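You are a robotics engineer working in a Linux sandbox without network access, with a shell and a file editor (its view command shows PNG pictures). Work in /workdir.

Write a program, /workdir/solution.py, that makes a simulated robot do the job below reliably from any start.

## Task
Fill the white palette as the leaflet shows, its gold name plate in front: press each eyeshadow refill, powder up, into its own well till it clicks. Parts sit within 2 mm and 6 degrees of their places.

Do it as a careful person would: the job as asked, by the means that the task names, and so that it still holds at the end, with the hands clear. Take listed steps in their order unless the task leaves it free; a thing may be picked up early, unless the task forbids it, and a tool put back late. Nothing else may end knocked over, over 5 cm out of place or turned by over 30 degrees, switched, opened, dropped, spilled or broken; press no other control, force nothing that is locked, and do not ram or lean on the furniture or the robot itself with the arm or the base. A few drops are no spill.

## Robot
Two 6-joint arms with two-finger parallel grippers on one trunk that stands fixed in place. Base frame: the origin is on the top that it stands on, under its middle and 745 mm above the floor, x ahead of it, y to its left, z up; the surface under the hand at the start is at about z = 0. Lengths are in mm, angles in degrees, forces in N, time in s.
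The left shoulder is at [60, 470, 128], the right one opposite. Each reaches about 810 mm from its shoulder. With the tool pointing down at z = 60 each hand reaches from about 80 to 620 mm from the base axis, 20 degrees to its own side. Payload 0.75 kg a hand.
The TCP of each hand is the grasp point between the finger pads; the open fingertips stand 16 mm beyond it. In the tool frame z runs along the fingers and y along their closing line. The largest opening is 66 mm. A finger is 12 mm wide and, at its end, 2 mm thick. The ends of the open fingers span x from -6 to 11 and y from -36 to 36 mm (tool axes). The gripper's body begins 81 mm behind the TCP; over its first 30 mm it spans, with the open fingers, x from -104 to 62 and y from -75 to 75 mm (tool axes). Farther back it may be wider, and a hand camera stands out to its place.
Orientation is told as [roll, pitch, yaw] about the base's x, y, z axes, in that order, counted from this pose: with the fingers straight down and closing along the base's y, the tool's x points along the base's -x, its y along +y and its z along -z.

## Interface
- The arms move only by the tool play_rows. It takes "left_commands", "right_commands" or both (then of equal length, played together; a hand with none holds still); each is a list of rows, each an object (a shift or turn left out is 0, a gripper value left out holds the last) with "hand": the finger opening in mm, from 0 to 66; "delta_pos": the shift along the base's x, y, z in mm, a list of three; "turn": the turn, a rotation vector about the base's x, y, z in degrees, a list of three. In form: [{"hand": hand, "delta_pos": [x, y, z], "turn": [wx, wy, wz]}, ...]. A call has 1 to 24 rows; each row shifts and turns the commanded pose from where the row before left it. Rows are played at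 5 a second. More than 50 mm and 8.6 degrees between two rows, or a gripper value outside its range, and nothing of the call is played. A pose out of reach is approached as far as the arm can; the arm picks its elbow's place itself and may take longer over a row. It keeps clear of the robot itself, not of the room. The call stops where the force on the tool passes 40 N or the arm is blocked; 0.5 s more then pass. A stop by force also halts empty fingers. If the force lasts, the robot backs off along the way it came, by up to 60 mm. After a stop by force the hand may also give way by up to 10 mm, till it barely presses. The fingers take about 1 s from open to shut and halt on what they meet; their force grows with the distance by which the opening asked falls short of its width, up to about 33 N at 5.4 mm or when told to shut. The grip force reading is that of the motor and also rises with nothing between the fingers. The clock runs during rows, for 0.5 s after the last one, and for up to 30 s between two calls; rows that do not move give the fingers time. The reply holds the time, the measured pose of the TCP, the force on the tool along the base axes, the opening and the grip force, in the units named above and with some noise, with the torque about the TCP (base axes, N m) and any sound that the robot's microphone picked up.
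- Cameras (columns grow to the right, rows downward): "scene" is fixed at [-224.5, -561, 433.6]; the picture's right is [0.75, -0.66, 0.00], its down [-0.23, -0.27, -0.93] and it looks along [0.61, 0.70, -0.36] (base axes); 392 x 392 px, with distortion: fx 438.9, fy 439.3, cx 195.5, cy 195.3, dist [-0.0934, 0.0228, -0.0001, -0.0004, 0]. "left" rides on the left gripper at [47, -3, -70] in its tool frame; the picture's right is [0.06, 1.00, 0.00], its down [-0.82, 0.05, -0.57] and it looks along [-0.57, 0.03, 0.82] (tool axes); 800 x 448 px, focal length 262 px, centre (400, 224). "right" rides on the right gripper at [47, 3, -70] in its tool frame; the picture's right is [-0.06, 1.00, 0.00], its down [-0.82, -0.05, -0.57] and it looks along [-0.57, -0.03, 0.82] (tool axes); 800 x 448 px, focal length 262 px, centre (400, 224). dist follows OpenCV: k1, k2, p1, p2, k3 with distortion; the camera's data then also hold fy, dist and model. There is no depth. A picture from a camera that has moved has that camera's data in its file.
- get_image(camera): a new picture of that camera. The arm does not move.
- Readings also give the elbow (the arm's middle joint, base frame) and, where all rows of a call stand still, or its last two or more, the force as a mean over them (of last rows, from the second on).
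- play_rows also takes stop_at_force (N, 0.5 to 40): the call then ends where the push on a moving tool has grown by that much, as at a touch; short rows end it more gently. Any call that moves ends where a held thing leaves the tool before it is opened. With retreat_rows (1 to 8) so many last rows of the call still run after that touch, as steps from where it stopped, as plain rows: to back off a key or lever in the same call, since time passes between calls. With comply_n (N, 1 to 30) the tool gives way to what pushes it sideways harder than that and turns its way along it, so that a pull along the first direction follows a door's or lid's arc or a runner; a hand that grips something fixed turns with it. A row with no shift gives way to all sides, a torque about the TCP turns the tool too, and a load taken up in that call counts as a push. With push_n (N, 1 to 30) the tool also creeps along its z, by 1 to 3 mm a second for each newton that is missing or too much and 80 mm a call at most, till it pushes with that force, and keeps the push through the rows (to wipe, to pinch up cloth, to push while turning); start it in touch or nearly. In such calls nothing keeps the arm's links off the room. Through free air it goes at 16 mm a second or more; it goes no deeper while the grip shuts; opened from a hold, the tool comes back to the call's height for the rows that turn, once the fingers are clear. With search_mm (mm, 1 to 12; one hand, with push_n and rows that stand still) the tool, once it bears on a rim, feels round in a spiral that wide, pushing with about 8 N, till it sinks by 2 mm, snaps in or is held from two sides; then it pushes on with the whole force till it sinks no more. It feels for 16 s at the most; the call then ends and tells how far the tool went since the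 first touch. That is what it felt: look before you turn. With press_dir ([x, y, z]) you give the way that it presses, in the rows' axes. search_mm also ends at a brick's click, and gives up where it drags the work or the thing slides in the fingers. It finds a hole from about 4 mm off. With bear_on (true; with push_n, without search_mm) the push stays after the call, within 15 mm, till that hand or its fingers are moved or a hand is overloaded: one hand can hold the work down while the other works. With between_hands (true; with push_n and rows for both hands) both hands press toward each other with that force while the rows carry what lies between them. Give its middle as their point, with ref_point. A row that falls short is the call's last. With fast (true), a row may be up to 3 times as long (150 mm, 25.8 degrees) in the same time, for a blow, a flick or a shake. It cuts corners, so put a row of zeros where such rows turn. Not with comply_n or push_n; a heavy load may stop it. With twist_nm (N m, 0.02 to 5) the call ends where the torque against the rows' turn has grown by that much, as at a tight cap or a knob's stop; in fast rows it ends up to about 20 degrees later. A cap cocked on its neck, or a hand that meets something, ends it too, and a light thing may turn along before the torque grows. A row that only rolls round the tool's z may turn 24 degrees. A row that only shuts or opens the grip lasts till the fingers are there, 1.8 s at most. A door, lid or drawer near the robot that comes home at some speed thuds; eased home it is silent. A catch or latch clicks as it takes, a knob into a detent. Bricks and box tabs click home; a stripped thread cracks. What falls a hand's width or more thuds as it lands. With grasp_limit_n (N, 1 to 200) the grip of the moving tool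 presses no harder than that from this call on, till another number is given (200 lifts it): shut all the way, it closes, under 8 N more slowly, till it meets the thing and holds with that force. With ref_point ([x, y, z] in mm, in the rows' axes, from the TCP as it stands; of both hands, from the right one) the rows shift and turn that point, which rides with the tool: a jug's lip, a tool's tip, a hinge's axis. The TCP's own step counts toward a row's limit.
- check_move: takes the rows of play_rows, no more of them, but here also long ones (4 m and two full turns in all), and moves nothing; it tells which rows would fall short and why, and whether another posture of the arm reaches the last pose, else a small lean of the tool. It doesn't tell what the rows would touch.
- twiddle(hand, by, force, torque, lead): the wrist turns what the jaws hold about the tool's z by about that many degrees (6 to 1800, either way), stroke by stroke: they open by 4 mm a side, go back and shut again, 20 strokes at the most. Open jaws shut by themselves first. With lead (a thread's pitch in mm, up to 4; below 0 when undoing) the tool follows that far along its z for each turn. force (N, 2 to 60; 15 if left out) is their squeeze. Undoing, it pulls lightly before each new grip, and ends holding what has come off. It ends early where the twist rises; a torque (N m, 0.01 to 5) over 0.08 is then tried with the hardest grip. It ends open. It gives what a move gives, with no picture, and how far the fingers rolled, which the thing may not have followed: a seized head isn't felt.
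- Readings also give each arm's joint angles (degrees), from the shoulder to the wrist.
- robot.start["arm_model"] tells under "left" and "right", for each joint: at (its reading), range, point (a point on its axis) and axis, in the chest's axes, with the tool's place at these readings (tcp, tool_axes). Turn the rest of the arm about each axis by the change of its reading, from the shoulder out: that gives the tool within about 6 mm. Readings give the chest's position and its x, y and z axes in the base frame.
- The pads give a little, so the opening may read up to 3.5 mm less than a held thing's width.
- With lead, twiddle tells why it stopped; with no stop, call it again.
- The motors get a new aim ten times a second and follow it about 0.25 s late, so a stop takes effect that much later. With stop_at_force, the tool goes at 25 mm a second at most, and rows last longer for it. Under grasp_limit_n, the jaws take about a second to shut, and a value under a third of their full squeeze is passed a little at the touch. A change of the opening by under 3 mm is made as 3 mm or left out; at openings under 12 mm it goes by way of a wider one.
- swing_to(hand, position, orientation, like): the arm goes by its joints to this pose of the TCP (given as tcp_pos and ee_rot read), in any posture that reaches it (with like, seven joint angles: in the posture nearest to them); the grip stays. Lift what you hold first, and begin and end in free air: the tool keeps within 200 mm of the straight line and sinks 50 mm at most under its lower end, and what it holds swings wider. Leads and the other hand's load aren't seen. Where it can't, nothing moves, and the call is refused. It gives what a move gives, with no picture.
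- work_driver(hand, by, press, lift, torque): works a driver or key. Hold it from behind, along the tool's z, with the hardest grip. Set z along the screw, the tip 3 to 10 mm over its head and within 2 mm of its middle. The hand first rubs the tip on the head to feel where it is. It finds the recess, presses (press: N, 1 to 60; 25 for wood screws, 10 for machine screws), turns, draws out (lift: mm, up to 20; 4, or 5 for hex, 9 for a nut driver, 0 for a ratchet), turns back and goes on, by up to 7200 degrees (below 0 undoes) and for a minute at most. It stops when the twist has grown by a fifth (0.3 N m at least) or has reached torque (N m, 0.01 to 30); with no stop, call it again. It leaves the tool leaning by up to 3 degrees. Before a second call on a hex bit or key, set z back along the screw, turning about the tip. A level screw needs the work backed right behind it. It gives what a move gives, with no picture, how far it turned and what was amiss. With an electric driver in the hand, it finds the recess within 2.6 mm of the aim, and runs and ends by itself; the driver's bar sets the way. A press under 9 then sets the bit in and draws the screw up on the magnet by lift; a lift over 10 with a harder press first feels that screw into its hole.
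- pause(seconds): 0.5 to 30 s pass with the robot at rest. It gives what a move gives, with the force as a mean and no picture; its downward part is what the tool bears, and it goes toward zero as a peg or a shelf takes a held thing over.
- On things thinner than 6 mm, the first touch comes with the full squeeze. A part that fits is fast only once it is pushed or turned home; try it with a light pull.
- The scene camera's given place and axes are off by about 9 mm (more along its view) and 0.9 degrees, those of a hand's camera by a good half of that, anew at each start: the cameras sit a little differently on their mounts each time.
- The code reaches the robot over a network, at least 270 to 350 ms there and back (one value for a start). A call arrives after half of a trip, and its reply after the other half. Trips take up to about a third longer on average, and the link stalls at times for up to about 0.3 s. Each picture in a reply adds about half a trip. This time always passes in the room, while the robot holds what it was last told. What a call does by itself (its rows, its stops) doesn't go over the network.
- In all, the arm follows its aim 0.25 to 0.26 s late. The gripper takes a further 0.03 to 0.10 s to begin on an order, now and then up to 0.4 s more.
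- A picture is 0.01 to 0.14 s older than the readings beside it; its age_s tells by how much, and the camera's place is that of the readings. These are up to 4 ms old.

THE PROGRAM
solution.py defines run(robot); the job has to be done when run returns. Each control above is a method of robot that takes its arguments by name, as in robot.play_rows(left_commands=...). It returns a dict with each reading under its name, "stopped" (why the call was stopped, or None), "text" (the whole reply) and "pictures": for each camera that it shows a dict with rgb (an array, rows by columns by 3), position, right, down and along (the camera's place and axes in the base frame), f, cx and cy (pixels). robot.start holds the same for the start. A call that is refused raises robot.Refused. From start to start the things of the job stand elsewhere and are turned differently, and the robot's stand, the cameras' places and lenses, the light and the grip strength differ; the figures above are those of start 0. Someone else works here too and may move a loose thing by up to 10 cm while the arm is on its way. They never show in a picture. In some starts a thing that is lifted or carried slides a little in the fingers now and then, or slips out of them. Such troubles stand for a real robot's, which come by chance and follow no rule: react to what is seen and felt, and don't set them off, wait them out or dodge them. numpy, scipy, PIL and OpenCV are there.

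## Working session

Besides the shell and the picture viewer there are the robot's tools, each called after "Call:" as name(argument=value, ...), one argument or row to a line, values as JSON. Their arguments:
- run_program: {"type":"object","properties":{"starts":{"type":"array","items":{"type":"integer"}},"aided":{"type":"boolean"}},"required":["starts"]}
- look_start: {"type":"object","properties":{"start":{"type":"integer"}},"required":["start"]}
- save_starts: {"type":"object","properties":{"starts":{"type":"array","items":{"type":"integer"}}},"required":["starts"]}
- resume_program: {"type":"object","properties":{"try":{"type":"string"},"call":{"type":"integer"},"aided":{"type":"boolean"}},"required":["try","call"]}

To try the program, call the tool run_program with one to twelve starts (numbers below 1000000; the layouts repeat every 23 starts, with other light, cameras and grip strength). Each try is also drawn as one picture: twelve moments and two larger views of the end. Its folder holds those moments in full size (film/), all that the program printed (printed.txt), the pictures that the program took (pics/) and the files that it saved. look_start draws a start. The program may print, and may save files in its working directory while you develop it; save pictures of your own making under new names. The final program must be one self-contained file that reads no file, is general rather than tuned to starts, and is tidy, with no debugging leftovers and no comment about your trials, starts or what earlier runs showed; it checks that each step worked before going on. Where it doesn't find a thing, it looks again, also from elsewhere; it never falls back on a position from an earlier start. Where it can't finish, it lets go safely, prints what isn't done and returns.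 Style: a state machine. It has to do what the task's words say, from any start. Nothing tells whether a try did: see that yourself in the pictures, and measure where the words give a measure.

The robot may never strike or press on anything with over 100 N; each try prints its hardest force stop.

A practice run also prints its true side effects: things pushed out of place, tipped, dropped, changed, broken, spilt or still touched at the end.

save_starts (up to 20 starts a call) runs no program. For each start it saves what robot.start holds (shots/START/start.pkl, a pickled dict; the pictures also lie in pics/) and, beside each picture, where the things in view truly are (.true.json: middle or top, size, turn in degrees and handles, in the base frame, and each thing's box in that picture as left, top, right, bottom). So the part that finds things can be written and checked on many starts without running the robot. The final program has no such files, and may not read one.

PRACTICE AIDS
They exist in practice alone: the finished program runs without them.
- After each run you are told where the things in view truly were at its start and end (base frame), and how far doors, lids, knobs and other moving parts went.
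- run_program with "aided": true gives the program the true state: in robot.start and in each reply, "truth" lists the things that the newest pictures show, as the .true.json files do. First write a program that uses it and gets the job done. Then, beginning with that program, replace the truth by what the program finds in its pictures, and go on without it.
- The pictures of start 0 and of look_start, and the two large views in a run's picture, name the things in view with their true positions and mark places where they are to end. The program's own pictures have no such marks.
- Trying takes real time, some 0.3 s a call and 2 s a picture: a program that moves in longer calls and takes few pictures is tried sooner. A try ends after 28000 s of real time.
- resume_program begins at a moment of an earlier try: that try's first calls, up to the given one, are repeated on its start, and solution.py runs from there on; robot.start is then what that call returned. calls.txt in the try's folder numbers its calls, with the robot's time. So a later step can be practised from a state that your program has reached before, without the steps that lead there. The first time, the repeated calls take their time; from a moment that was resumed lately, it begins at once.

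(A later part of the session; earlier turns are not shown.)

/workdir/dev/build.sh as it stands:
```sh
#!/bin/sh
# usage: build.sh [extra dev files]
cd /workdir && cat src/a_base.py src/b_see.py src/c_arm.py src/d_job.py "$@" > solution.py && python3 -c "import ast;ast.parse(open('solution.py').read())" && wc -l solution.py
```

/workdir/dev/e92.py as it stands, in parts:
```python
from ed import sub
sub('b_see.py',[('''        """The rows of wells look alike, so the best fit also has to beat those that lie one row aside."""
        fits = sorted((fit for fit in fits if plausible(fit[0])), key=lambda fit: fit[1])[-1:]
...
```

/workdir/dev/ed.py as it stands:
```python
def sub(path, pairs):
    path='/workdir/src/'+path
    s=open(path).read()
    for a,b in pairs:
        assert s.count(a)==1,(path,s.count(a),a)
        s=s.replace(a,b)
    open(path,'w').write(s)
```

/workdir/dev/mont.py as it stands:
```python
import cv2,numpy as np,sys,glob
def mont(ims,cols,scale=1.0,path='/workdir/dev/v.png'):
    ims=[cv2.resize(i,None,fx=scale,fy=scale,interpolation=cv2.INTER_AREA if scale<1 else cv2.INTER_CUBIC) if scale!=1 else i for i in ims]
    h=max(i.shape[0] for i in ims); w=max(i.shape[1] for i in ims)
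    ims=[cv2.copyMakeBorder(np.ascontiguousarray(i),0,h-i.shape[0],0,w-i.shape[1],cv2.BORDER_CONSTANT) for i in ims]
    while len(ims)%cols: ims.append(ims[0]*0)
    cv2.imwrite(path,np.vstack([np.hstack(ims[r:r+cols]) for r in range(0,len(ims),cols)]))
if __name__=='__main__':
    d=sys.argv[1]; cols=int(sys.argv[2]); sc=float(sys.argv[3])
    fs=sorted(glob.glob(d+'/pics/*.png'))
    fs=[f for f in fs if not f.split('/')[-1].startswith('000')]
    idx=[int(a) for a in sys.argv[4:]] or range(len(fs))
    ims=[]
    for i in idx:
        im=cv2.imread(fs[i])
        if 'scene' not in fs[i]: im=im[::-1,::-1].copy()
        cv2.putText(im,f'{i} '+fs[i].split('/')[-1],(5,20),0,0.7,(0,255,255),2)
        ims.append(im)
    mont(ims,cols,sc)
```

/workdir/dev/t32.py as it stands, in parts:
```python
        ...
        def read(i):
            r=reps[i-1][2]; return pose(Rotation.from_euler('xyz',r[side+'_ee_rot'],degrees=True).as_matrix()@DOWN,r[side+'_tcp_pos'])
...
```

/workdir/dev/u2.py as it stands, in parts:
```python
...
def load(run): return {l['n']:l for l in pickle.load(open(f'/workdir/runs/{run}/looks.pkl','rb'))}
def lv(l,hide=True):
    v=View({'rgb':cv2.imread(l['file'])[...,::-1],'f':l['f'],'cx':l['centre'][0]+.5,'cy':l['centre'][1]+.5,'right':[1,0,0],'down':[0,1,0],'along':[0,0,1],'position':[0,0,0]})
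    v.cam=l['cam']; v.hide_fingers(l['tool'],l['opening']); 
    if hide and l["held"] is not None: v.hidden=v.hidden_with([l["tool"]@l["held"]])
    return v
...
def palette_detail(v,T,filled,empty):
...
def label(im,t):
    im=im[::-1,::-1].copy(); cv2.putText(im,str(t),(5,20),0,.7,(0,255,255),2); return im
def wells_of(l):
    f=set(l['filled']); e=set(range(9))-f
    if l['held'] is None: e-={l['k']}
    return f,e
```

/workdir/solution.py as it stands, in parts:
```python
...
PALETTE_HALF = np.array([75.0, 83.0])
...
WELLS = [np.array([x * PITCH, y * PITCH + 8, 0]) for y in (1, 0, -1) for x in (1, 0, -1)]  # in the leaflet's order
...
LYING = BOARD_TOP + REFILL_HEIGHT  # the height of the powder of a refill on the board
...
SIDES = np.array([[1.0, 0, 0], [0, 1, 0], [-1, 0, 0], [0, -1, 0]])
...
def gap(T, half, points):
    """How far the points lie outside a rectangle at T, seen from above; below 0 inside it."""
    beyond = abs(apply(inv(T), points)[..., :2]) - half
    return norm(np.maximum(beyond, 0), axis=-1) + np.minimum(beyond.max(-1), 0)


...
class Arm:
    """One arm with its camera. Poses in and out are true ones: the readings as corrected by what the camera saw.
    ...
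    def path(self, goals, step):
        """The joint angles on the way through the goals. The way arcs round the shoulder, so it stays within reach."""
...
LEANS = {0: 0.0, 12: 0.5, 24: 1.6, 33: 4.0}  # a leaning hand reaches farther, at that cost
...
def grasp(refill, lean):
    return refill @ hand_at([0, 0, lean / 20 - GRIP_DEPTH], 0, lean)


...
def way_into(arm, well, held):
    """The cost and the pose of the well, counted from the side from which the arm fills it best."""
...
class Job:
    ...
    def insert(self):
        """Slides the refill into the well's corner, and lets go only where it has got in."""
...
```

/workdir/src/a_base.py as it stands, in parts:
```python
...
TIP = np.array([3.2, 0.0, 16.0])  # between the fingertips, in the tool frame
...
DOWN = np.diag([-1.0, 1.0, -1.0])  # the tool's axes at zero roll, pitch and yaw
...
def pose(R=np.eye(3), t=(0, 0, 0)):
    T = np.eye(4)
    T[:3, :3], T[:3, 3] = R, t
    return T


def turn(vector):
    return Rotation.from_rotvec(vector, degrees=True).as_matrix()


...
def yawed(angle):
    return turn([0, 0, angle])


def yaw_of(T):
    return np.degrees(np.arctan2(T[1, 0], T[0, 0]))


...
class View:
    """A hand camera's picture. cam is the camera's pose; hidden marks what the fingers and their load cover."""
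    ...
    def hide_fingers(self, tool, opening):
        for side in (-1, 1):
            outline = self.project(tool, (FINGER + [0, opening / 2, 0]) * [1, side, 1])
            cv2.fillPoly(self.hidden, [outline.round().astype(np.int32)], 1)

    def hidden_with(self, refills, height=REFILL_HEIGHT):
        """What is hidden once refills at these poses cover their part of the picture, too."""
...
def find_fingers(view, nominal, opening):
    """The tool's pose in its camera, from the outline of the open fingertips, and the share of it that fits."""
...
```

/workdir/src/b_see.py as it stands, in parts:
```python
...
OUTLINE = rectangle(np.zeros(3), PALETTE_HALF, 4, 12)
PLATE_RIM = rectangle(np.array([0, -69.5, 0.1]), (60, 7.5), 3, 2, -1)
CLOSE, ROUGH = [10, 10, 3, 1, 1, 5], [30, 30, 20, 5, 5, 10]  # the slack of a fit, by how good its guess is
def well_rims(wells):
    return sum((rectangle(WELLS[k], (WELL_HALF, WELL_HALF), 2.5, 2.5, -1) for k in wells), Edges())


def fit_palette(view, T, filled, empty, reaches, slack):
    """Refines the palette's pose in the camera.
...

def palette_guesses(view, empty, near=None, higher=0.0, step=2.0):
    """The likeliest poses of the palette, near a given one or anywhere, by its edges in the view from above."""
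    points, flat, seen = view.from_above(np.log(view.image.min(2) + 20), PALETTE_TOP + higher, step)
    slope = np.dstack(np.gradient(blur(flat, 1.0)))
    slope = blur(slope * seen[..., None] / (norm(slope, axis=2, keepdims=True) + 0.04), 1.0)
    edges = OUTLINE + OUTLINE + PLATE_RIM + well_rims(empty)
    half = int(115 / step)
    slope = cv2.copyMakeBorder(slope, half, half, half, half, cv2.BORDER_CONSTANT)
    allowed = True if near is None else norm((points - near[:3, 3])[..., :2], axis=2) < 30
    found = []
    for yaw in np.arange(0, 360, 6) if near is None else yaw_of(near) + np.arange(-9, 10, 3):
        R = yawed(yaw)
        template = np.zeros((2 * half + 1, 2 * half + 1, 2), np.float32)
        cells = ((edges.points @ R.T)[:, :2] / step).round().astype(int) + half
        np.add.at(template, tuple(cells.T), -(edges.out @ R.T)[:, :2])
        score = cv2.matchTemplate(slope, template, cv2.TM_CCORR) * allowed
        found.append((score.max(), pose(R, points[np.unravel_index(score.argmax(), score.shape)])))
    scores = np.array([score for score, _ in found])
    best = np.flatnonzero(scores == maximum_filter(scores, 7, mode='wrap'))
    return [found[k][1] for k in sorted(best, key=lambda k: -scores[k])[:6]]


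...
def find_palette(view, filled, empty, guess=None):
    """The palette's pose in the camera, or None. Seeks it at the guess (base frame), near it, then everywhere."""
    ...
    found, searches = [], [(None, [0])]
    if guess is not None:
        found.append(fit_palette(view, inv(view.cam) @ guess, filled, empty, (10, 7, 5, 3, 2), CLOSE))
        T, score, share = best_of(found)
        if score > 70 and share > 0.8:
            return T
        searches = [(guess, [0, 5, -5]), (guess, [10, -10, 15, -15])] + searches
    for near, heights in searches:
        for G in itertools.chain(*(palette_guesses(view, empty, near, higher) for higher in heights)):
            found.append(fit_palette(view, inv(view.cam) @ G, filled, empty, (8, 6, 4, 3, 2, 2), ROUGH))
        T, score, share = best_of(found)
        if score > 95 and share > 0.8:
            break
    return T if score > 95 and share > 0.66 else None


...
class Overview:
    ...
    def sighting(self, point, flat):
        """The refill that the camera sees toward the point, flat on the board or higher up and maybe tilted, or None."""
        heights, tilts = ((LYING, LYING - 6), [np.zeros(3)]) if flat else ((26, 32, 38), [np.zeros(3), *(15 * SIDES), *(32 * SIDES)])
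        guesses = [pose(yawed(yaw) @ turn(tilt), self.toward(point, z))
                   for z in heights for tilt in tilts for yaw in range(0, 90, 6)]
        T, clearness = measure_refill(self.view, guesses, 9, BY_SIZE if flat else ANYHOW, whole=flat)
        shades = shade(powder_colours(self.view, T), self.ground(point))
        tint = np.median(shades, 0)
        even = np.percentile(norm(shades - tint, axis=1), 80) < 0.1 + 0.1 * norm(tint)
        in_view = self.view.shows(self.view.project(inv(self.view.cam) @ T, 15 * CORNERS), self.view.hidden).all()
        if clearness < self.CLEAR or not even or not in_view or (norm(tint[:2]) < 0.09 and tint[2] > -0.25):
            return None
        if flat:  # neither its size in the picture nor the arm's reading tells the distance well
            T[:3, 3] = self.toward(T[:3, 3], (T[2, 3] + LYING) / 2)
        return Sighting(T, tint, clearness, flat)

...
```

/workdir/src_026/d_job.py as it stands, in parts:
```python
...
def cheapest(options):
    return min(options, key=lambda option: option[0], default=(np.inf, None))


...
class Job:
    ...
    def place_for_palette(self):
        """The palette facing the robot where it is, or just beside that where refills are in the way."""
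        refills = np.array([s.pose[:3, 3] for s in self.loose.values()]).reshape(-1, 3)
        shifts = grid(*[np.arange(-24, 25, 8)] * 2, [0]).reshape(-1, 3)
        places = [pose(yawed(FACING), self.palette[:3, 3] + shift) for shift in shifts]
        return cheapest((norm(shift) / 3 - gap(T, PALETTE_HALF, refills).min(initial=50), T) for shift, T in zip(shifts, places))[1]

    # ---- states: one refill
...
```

View /workdir/dev/v.png

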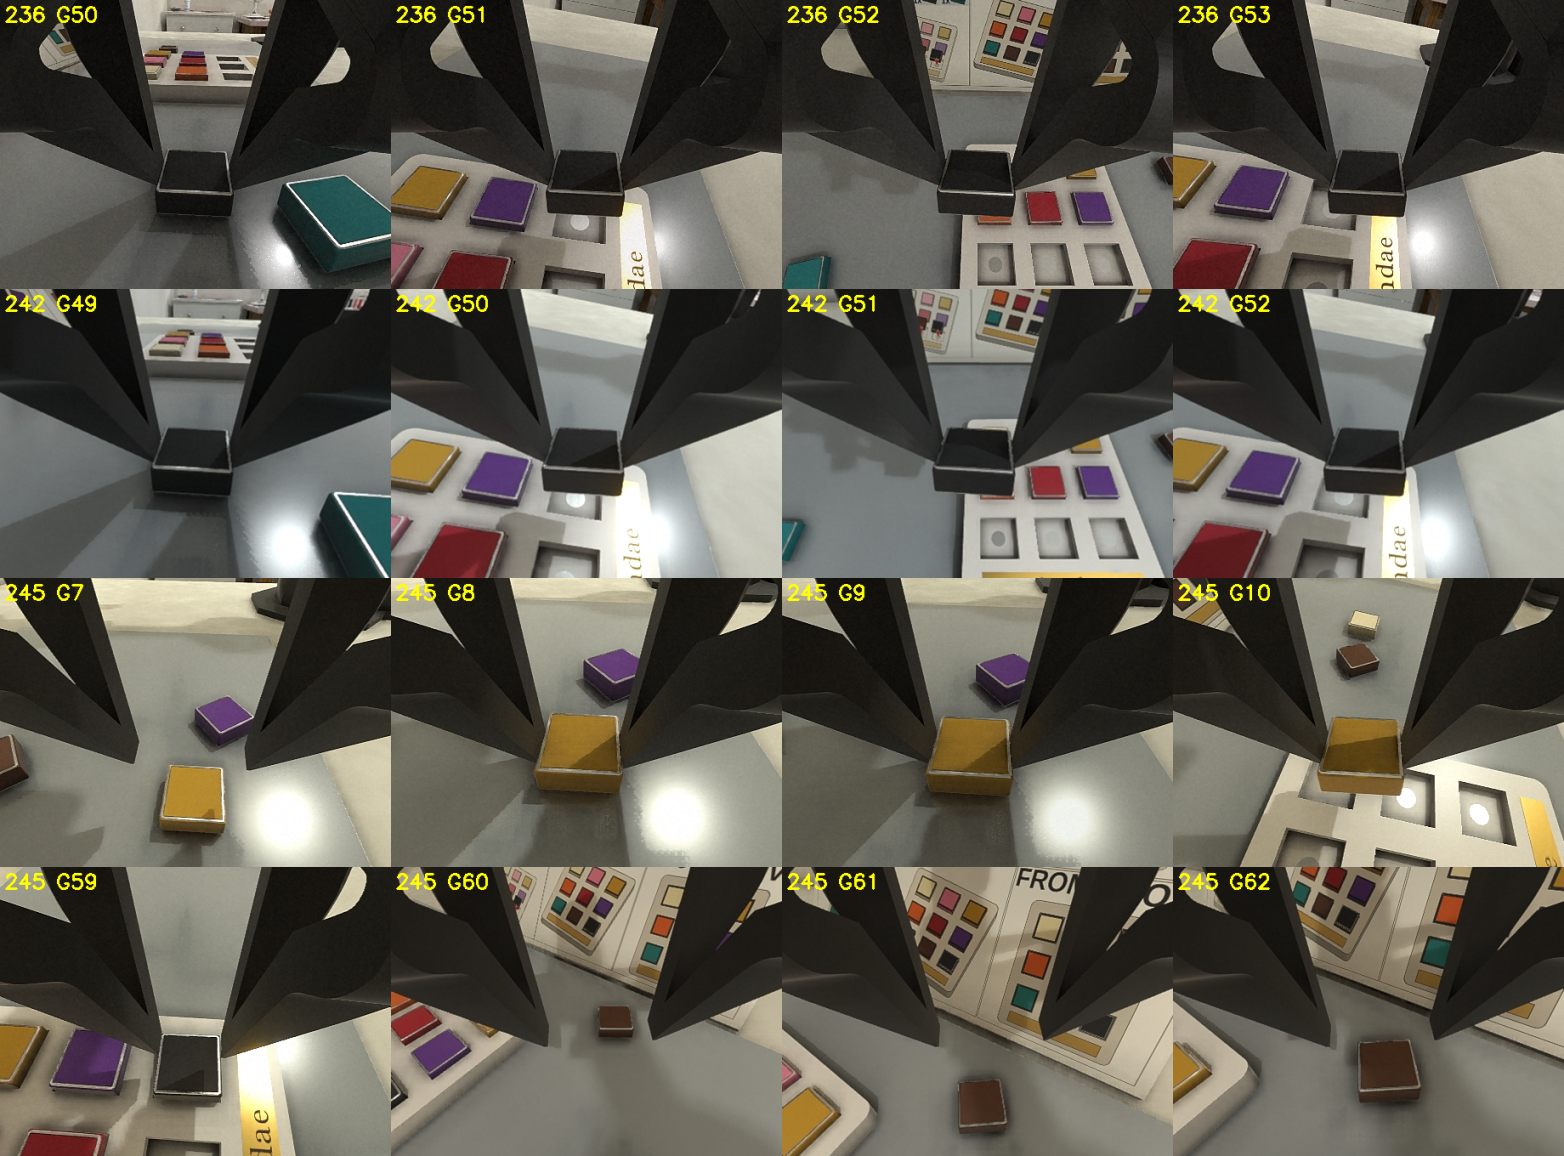

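```bash
cd /workdir/dev; cat ../runs/028_start242/pics/$(ls ../runs/028_start242/pics | grep json | sed -n 54p); cat > t57.py <<'E'
from u2 import *
import glob
def pic(f):
    j=json.load(open(f[:-4]+'.json')); return j
def view_of(f):
    j=pic(f); return View({'rgb':cv2.imread(f)[...,::-1],'f':j['f'],'cx':j['cx'],'cy':j['cy'],'right':j['right'],'down':j['down'],'along':j['along'],'position':j['position']})
def nominal(side):
    s=1 if side=='left' else -1
    R=np.array([[0.06*s,1,0],[-0.82,0.05*s,-0.57],[-0.57,0.03*s,0.82]]).T
    return inv(pose(Rotation.from_matrix(R).as_matrix(),[47,-3*s,-70]))
ims=[]
for run,idx,P in (('027_start236',(51,53,54),(309,-39,-88)),('028_start242',(50,52,53),(292,-54,-88))):
    fs=[f for f in sorted(glob.glob(f'/workdir/runs/{run}/pics/*.png')) if not f.split('/')[-1].startswith('000')]
    for i in idx:
        side='left' if 'left' in fs[i] else 'right'
        tool,q=find_fingers(view_of(f'/workdir/runs/{run}/pics/000_{side}.png'),nominal(side),66)
        v=view_of(fs[i]); v.cam=v.cam@nominal(side)@inv(tool); v.hide_fingers(tool,29)
        held=inv(pose(t=[0,0,0])@pose(yawed(0)@turn([0,-12,0])@DOWN,np.array([0,0,-5])-turn([0,-12,0])@DOWN@TIP))
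        v.hidden=v.hidden_with([tool@held])
        f,e=set(range(6)),{6,7,8}; G=pose(yawed(P[2]),[*P[:2],25])
        best=max((fit_palette(v,inv(v.cam)@pose(t=[dx,dy,dz])@G,f,e,(10,7,5,3,2,2),ROUGH) for dx in(-5,0,5) for dy in (-5,0,5) for dz in (-3,3)),key=lambda r:r[1])
        F=find_palette(v,f,e,G)
        print(run,i,side,round(q,2),best[1:],(v.cam@best[0])[:3,3],F is not None)
        ims.append(label(palette_detail(v,best[0],f,e),i))
mont([ims[k] for k in (0,1,3,4)],2,1)
E
python3 t57.py
```

```text
{"position": [252.8, -23.9, 143.6], "right": [0.9757, 0.1411, -0.1675], "down": [0.2189, -0.6054, 0.7652], "along": [0.0065, -0.7833, -0.6217], "f": 261.8, "cx": 400.0, "cy": 224.0, "age_s": 0.05}027_start236 51 left 0.81 (np.int64(186), np.float64(0.8701298701298701)) [300.89 -40.01  25.43] True
027_start236 53 left 0.81 (np.int64(179), np.float64(0.9102564102564102)) [301.36 -39.5   24.74] True
027_start236 54 left 0.81 (np.int64(139), np.float64(0.875)) [302.15 -38.71  25.14] True
028_start242 50 left 0.98 (np.int64(150), np.float64(0.7483443708609272)) [285.22 -56.54  25.72] True
028_start242 52 left 0.98 (np.int64(206), np.float64(0.9337748344370861)) [285.05 -56.3   25.76] True
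028_start242 53 left 0.98 (np.int64(154), np.float64(0.8702290076335878)) [285.25 -55.72  25.37] True
```

View /workdir/dev/v.png

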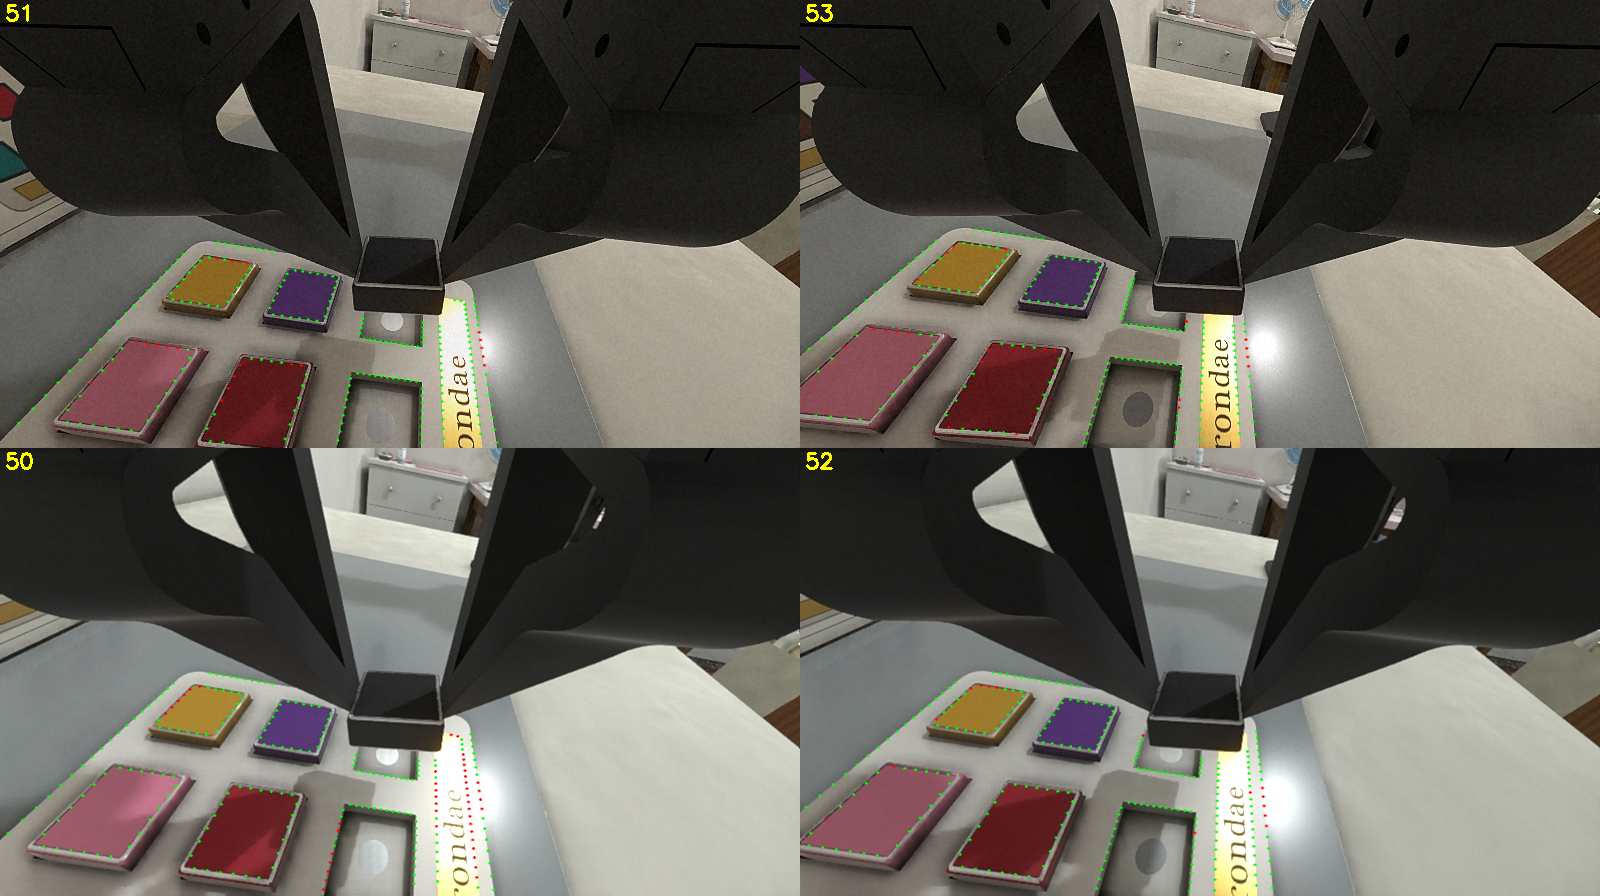

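```bash
cd /workdir/dev; cat > t58.py <<'E'
exec(open('t57.py').read().split('ims=[]')[0])
rng=np.random.default_rng(0)
for run,idx,P in (('027_start236',(51,53),(301,-40,-88)),('028_start242',(50,52),(285,-56,-88))):
    fs=[f for f in sorted(glob.glob(f'/workdir/runs/{run}/pics/*.png')) if not f.split('/')[-1].startswith('000')]
    for i in idx:
        side='left'
        tool,q=find_fingers(view_of(f'/workdir/runs/{run}/pics/000_{side}.png'),nominal(side),66)
        v=view_of(fs[i]); v.cam=v.cam@nominal(side)@inv(tool); v.hide_fingers(tool,29)
        held=inv(pose(turn([0,-12,0])@DOWN,np.array([0,0,-5])-turn([0,-12,0])@DOWN@TIP))
        v.hidden=v.hidden_with([tool@held])
        f,e=set(range(6)),{6,7,8}
        A=find_palette(v,f,e,pose(yawed(P[2]),[*P[:2],25])); c=v.cam.copy(); res=''
        v.cam=pose(turn(np.degrees(np.cross((v.cam@A)[:3,2],[0,0,1]))))@v.cam; v.cam[2,3]+=25-(v.cam@A)[2,3]; c=v.cam.copy(); T=c@A
        for k in range(16):
            a=k*np.pi/4; r=9 if k<8 else 18
            v.cam=pose(t=c[:3,3]+[0,0,rng.normal(0,2)])@pose(turn([*rng.normal(0,1,2),0]))@pose(c[:3,:3])
            G=pose(yawed(yaw_of(T)+rng.normal(0,1.5)),T[:3,3]+[r*np.cos(a),r*np.sin(a),0])
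            F=find_palette(v,f,e,G); res+='-' if F is None else 'o' if norm((F-A)[:3,3])<3 else 'X'
        print(run,i,res,flush=True)
E
python3 t58.py
```

```text
027_start236 51 oooooooo-ooooooo
027_start236 53 oooooooo-ooooooo
028_start242 50 oooooooo-ooooooo
028_start242 52 oooooooo-ooooooo
```

```bash
cd /workdir/dev; cat > t59.py <<'E'
exec(open('t57.py').read().split('ims=[]')[0])
for run,idx,P in (('027_start236',(51,),(301,-40,-88)),('028_start242',(52,),(285,-56,-88))):
    fs=[f for f in sorted(glob.glob(f'/workdir/runs/{run}/pics/*.png')) if not f.split('/')[-1].startswith('000')]
    for i in idx:
        side='left'
        tool,q=find_fingers(view_of(f'/workdir/runs/{run}/pics/000_{side}.png'),nominal(side),66)
        v=view_of(fs[i]); v.cam=v.cam@nominal(side)@inv(tool); v.hide_fingers(tool,29)
        held=inv(pose(turn([0,-12,0])@DOWN,np.array([0,0,-5])-turn([0,-12,0])@DOWN@TIP))
        v.hidden=v.hidden_with([tool@held])
        f,e=set(range(6)),{6,7,8}
        A=find_palette(v,f,e,pose(yawed(P[2]),[*P[:2],25]))
        v.cam=pose(turn(np.degrees(np.cross((v.cam@A)[:3,2],[0,0,1]))))@v.cam; v.cam[2,3]+=25-(v.cam@A)[2,3]; T=v.cam@A
        print(run,i,T[:3,3])
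        for near in (pose(t=[18,0,0])@T,None):
          for h in (0,5,-5) if near is not None else (0,):
            for G in palette_guesses(v,e,near,h):
                F,sc,sh=fit_palette(v,inv(v.cam)@G,f,e,(8,6,4,3,2,2),ROUGH)
                print('  ',near is not None,h,G[:2,3]-T[:2,3],round(yaw_of(G)),'->',sc,round(sh,2))
E
python3 t59.py
```

```text
027_start236 51 [299.57 -41.6   25.  ]
   True 0 [44.43  3.6 ] -86 -> -47 0.34
   True 5 [40.43  7.6 ] -83 -> -78 0.3
   True -5 [46.43 -0.4 ] -86 -> -46 0.37
   False 0 [ 10.43 -80.4 ] 180 -> -103 0.28
   False 0 [ 8.43 35.6 ] 0 -> -52 0.26
   False 0 [-27.57  -2.4 ] 96 -> -61 0.33
   False 0 [88.43  7.6 ] -84 -> -84 0.32
028_start242 52 [284.8  -57.15  25.  ]
   True 0 [47.2   3.15] -89 -> -71 0.33
   True 5 [39.2   7.15] -83 -> -88 0.24
   True -5 [47.2  -0.85] -89 -> -59 0.24
   False 0 [ 15.2  -80.85] -174 -> -133 0.16
   False 0 [-24.8    1.15] 90 -> -118 0.23
   False 0 [ 9.2  37.15] 0 -> -50 0.28
   False 0 [89.2   7.15] -84 -> -64 0.34
```

```bash
cd /workdir/dev; cp -r ../src ../src_028; cp ../solution.py ../src_028/solution.py; cat > e93.py <<'E'
from ed import sub
sub('b_see.py',[("def palette_guesses(view, empty, near=None, higher=0.0, step=2.0):","def palette_guesses(view, near=None, higher=0.0, step=2.0):"),
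("    edges = OUTLINE + OUTLINE + PLATE_RIM + well_rims(empty)\n","    edges = OUTLINE + OUTLINE + PLATE_RIM + well_rims(range(len(WELLS)))\n"),
("palette_guesses(view, empty, near, higher)","palette_guesses(view, near, higher)")])
E
PYTHONPATH=. python3 e93.py; cat > t60.py <<'E'
from u2 import *
from collections import Counter
old={}
for f in ('a_base','b_see'): exec(compile(open(f'/workdir/src_028/{f}.py').read(),f,'exec'),old)
rng=np.random.default_rng(int(sys.argv[1])); C=Counter(); t00=time.time()
LL=[(run,n,l) for run in sys.argv[2:] for n,l in load(run).items() if l['palette'] is not None and len(l['filled'])>=3 and l['state'] in('carry','line_up','insert','press','inspect','survey','seek_palette','set_down')]
for i in rng.permutation(len(LL)):
    if time.time()-t00>520: break
    run,n,l=LL[i]
    v=lv(l); f,e=wells_of(l)
    A=find_palette(v,f,e,l['palette'])
    if A is None: continue
    P=v.cam@A; far=rng.random()<.5
    a=rng.uniform(0,7); r=rng.uniform(35,100) if far else rng.uniform(12,28)
    G=pose(yawed(yaw_of(P)+rng.normal(0,2)),[*(P[:2,3]+r*np.array([np.cos(a),np.sin(a)])),25])
    for tag,fn in (('old',old['find_palette']),('new',find_palette)):
        B=fn(v,f,e,G); C['far' if far else 'near',tag,'none' if B is None else 'ok' if norm((A-B)[:3,3])<3 else 'WRONG']+=1
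print(sorted(C.items()))
E
(timeout 570 python3 t60.py 1 024_start48 024_start49 024_start51 024_start52 024_start54 024_start55 026_start116 025_start100 025_start101 > o1.txt 2>&1 &) ; timeout 570 python3 t60.py 2 024_start60 024_start61 024_start66 024_start67 024_start68 024_start79 025_start113 025_start114 > o2.txt 2>&1; sleep 8; cat o1.txt o2.txt
```

```text
[(('far', 'new', 'ok'), 79), (('far', 'old', 'none'), 8), (('far', 'old', 'ok'), 71), (('near', 'new', 'none'), 2), (('near', 'new', 'ok'), 64), (('near', 'old', 'none'), 2), (('near', 'old', 'ok'), 64)]
[(('far', 'new', 'ok'), 75), (('far', 'old', 'none'), 4), (('far', 'old', 'ok'), 71), (('near', 'new', 'ok'), 93), (('near', 'old', 'none'), 1), (('near', 'old', 'ok'), 92)]
```

```bash
cd /workdir/dev; python3 t58.py
```

```text
027_start236 51 oooooooooooooooo
027_start236 53 oooooooooooooooo
028_start242 50 oooooooooooooooo
028_start242 52 oooooooooooooooo
```

```bash
cd /workdir; sh dev/build.sh; cat > dev/t61.py <<'E'
import pickle,sys
sys.path.insert(0,'/workdir')
from solution import *
class R: start=pickle.load(open('/workdir/runs/026_start116/start.pkl','rb'))
arms=[Arm(R,s,[]) for s in('right','left')]
for x in (215,250,360,380,400,420):
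    row=[]
    for y in (-120,-60,0,60,140):
        P=pose(yawed(-90),[x,y,25])
        bad=sum(min(way_into(a,P@pose(t=w),inv(grasp(np.eye(4),l)))[0] for a in arms for l in LEANS)==np.inf for w in WELLS)
        row.append(int(bad))
    print(x,row)
E
python3 dev/t61.py; awk 'length>128{print FILENAME": "FNR": "length}' solution.py
```

```text
1411 solution.py
215 [0, 0, 0, 0, 0]
250 [0, 0, 0, 0, 0]
360 [0, 0, 0, 0, 0]
380 [0, 0, 0, 0, 0]
400 [0, 0, 0, 0, 0]
420 [0, 0, 1, 0, 0]
solution.py: 561: 133
solution.py: 1197: 132
```

```bash
cd /workdir/dev; sed -n '561p;1197p' ../solution.py; cat > e94.py <<'E'
from ed import sub
sub('b_see.py',[('''        heights, tilts = ((LYING, LYING - 6), [np.zeros(3)]) if flat else ((26, 32, 38), [np.zeros(3), *(15 * SIDES), *(32 * SIDES)])
''','''        heights = (LYING, LYING - 6) if flat else (26, 32, 38)
        tilts = [np.zeros(3)] + ([] if flat else [*(15 * SIDES), *(32 * SIDES)])
''')])
sub('d_job.py',[('''        return cheapest((norm(shift) / 3 - gap(T, PALETTE_HALF, refills).min(initial=50), T) for shift, T in zip(shifts, places))[1]
''','''        room = np.array([gap(T, PALETTE_HALF, refills).min(initial=50) for T in places])
        return places[np.argmin(norm(shifts, axis=1) / 3 - room)]
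''')])
E
PYTHONPATH=. python3 e94.py; cd ..; sh dev/build.sh; cd dev; timeout 500 python3 replay.py ../runs/026_start115 | tail -3; cd ..; grep -nE "truth|open\(|pickle|imwrite|start[0-9]|trial" solution.py; md5sum solution.py
```

```text
        heights, tilts = ((LYING, LYING - 6), [np.zeros(3)]) if flat else ((26, 32, 38), [np.zeros(3), *(15 * SIDES), *(32 * SIDES)])
        return cheapest((norm(shift) / 3 - gap(T, PALETTE_HALF, refills).min(initial=50), T) for shift, T in zip(shifts, places))[1]
1413 solution.py
turn_palette: the right arm stopped: stopped in row 9 (right hand): the held thing left the tool; the commanded pose is now the measured one
All refills have clicked into their wells.
c74e5da6929af6acba0fc86290982c01  solution.py
```

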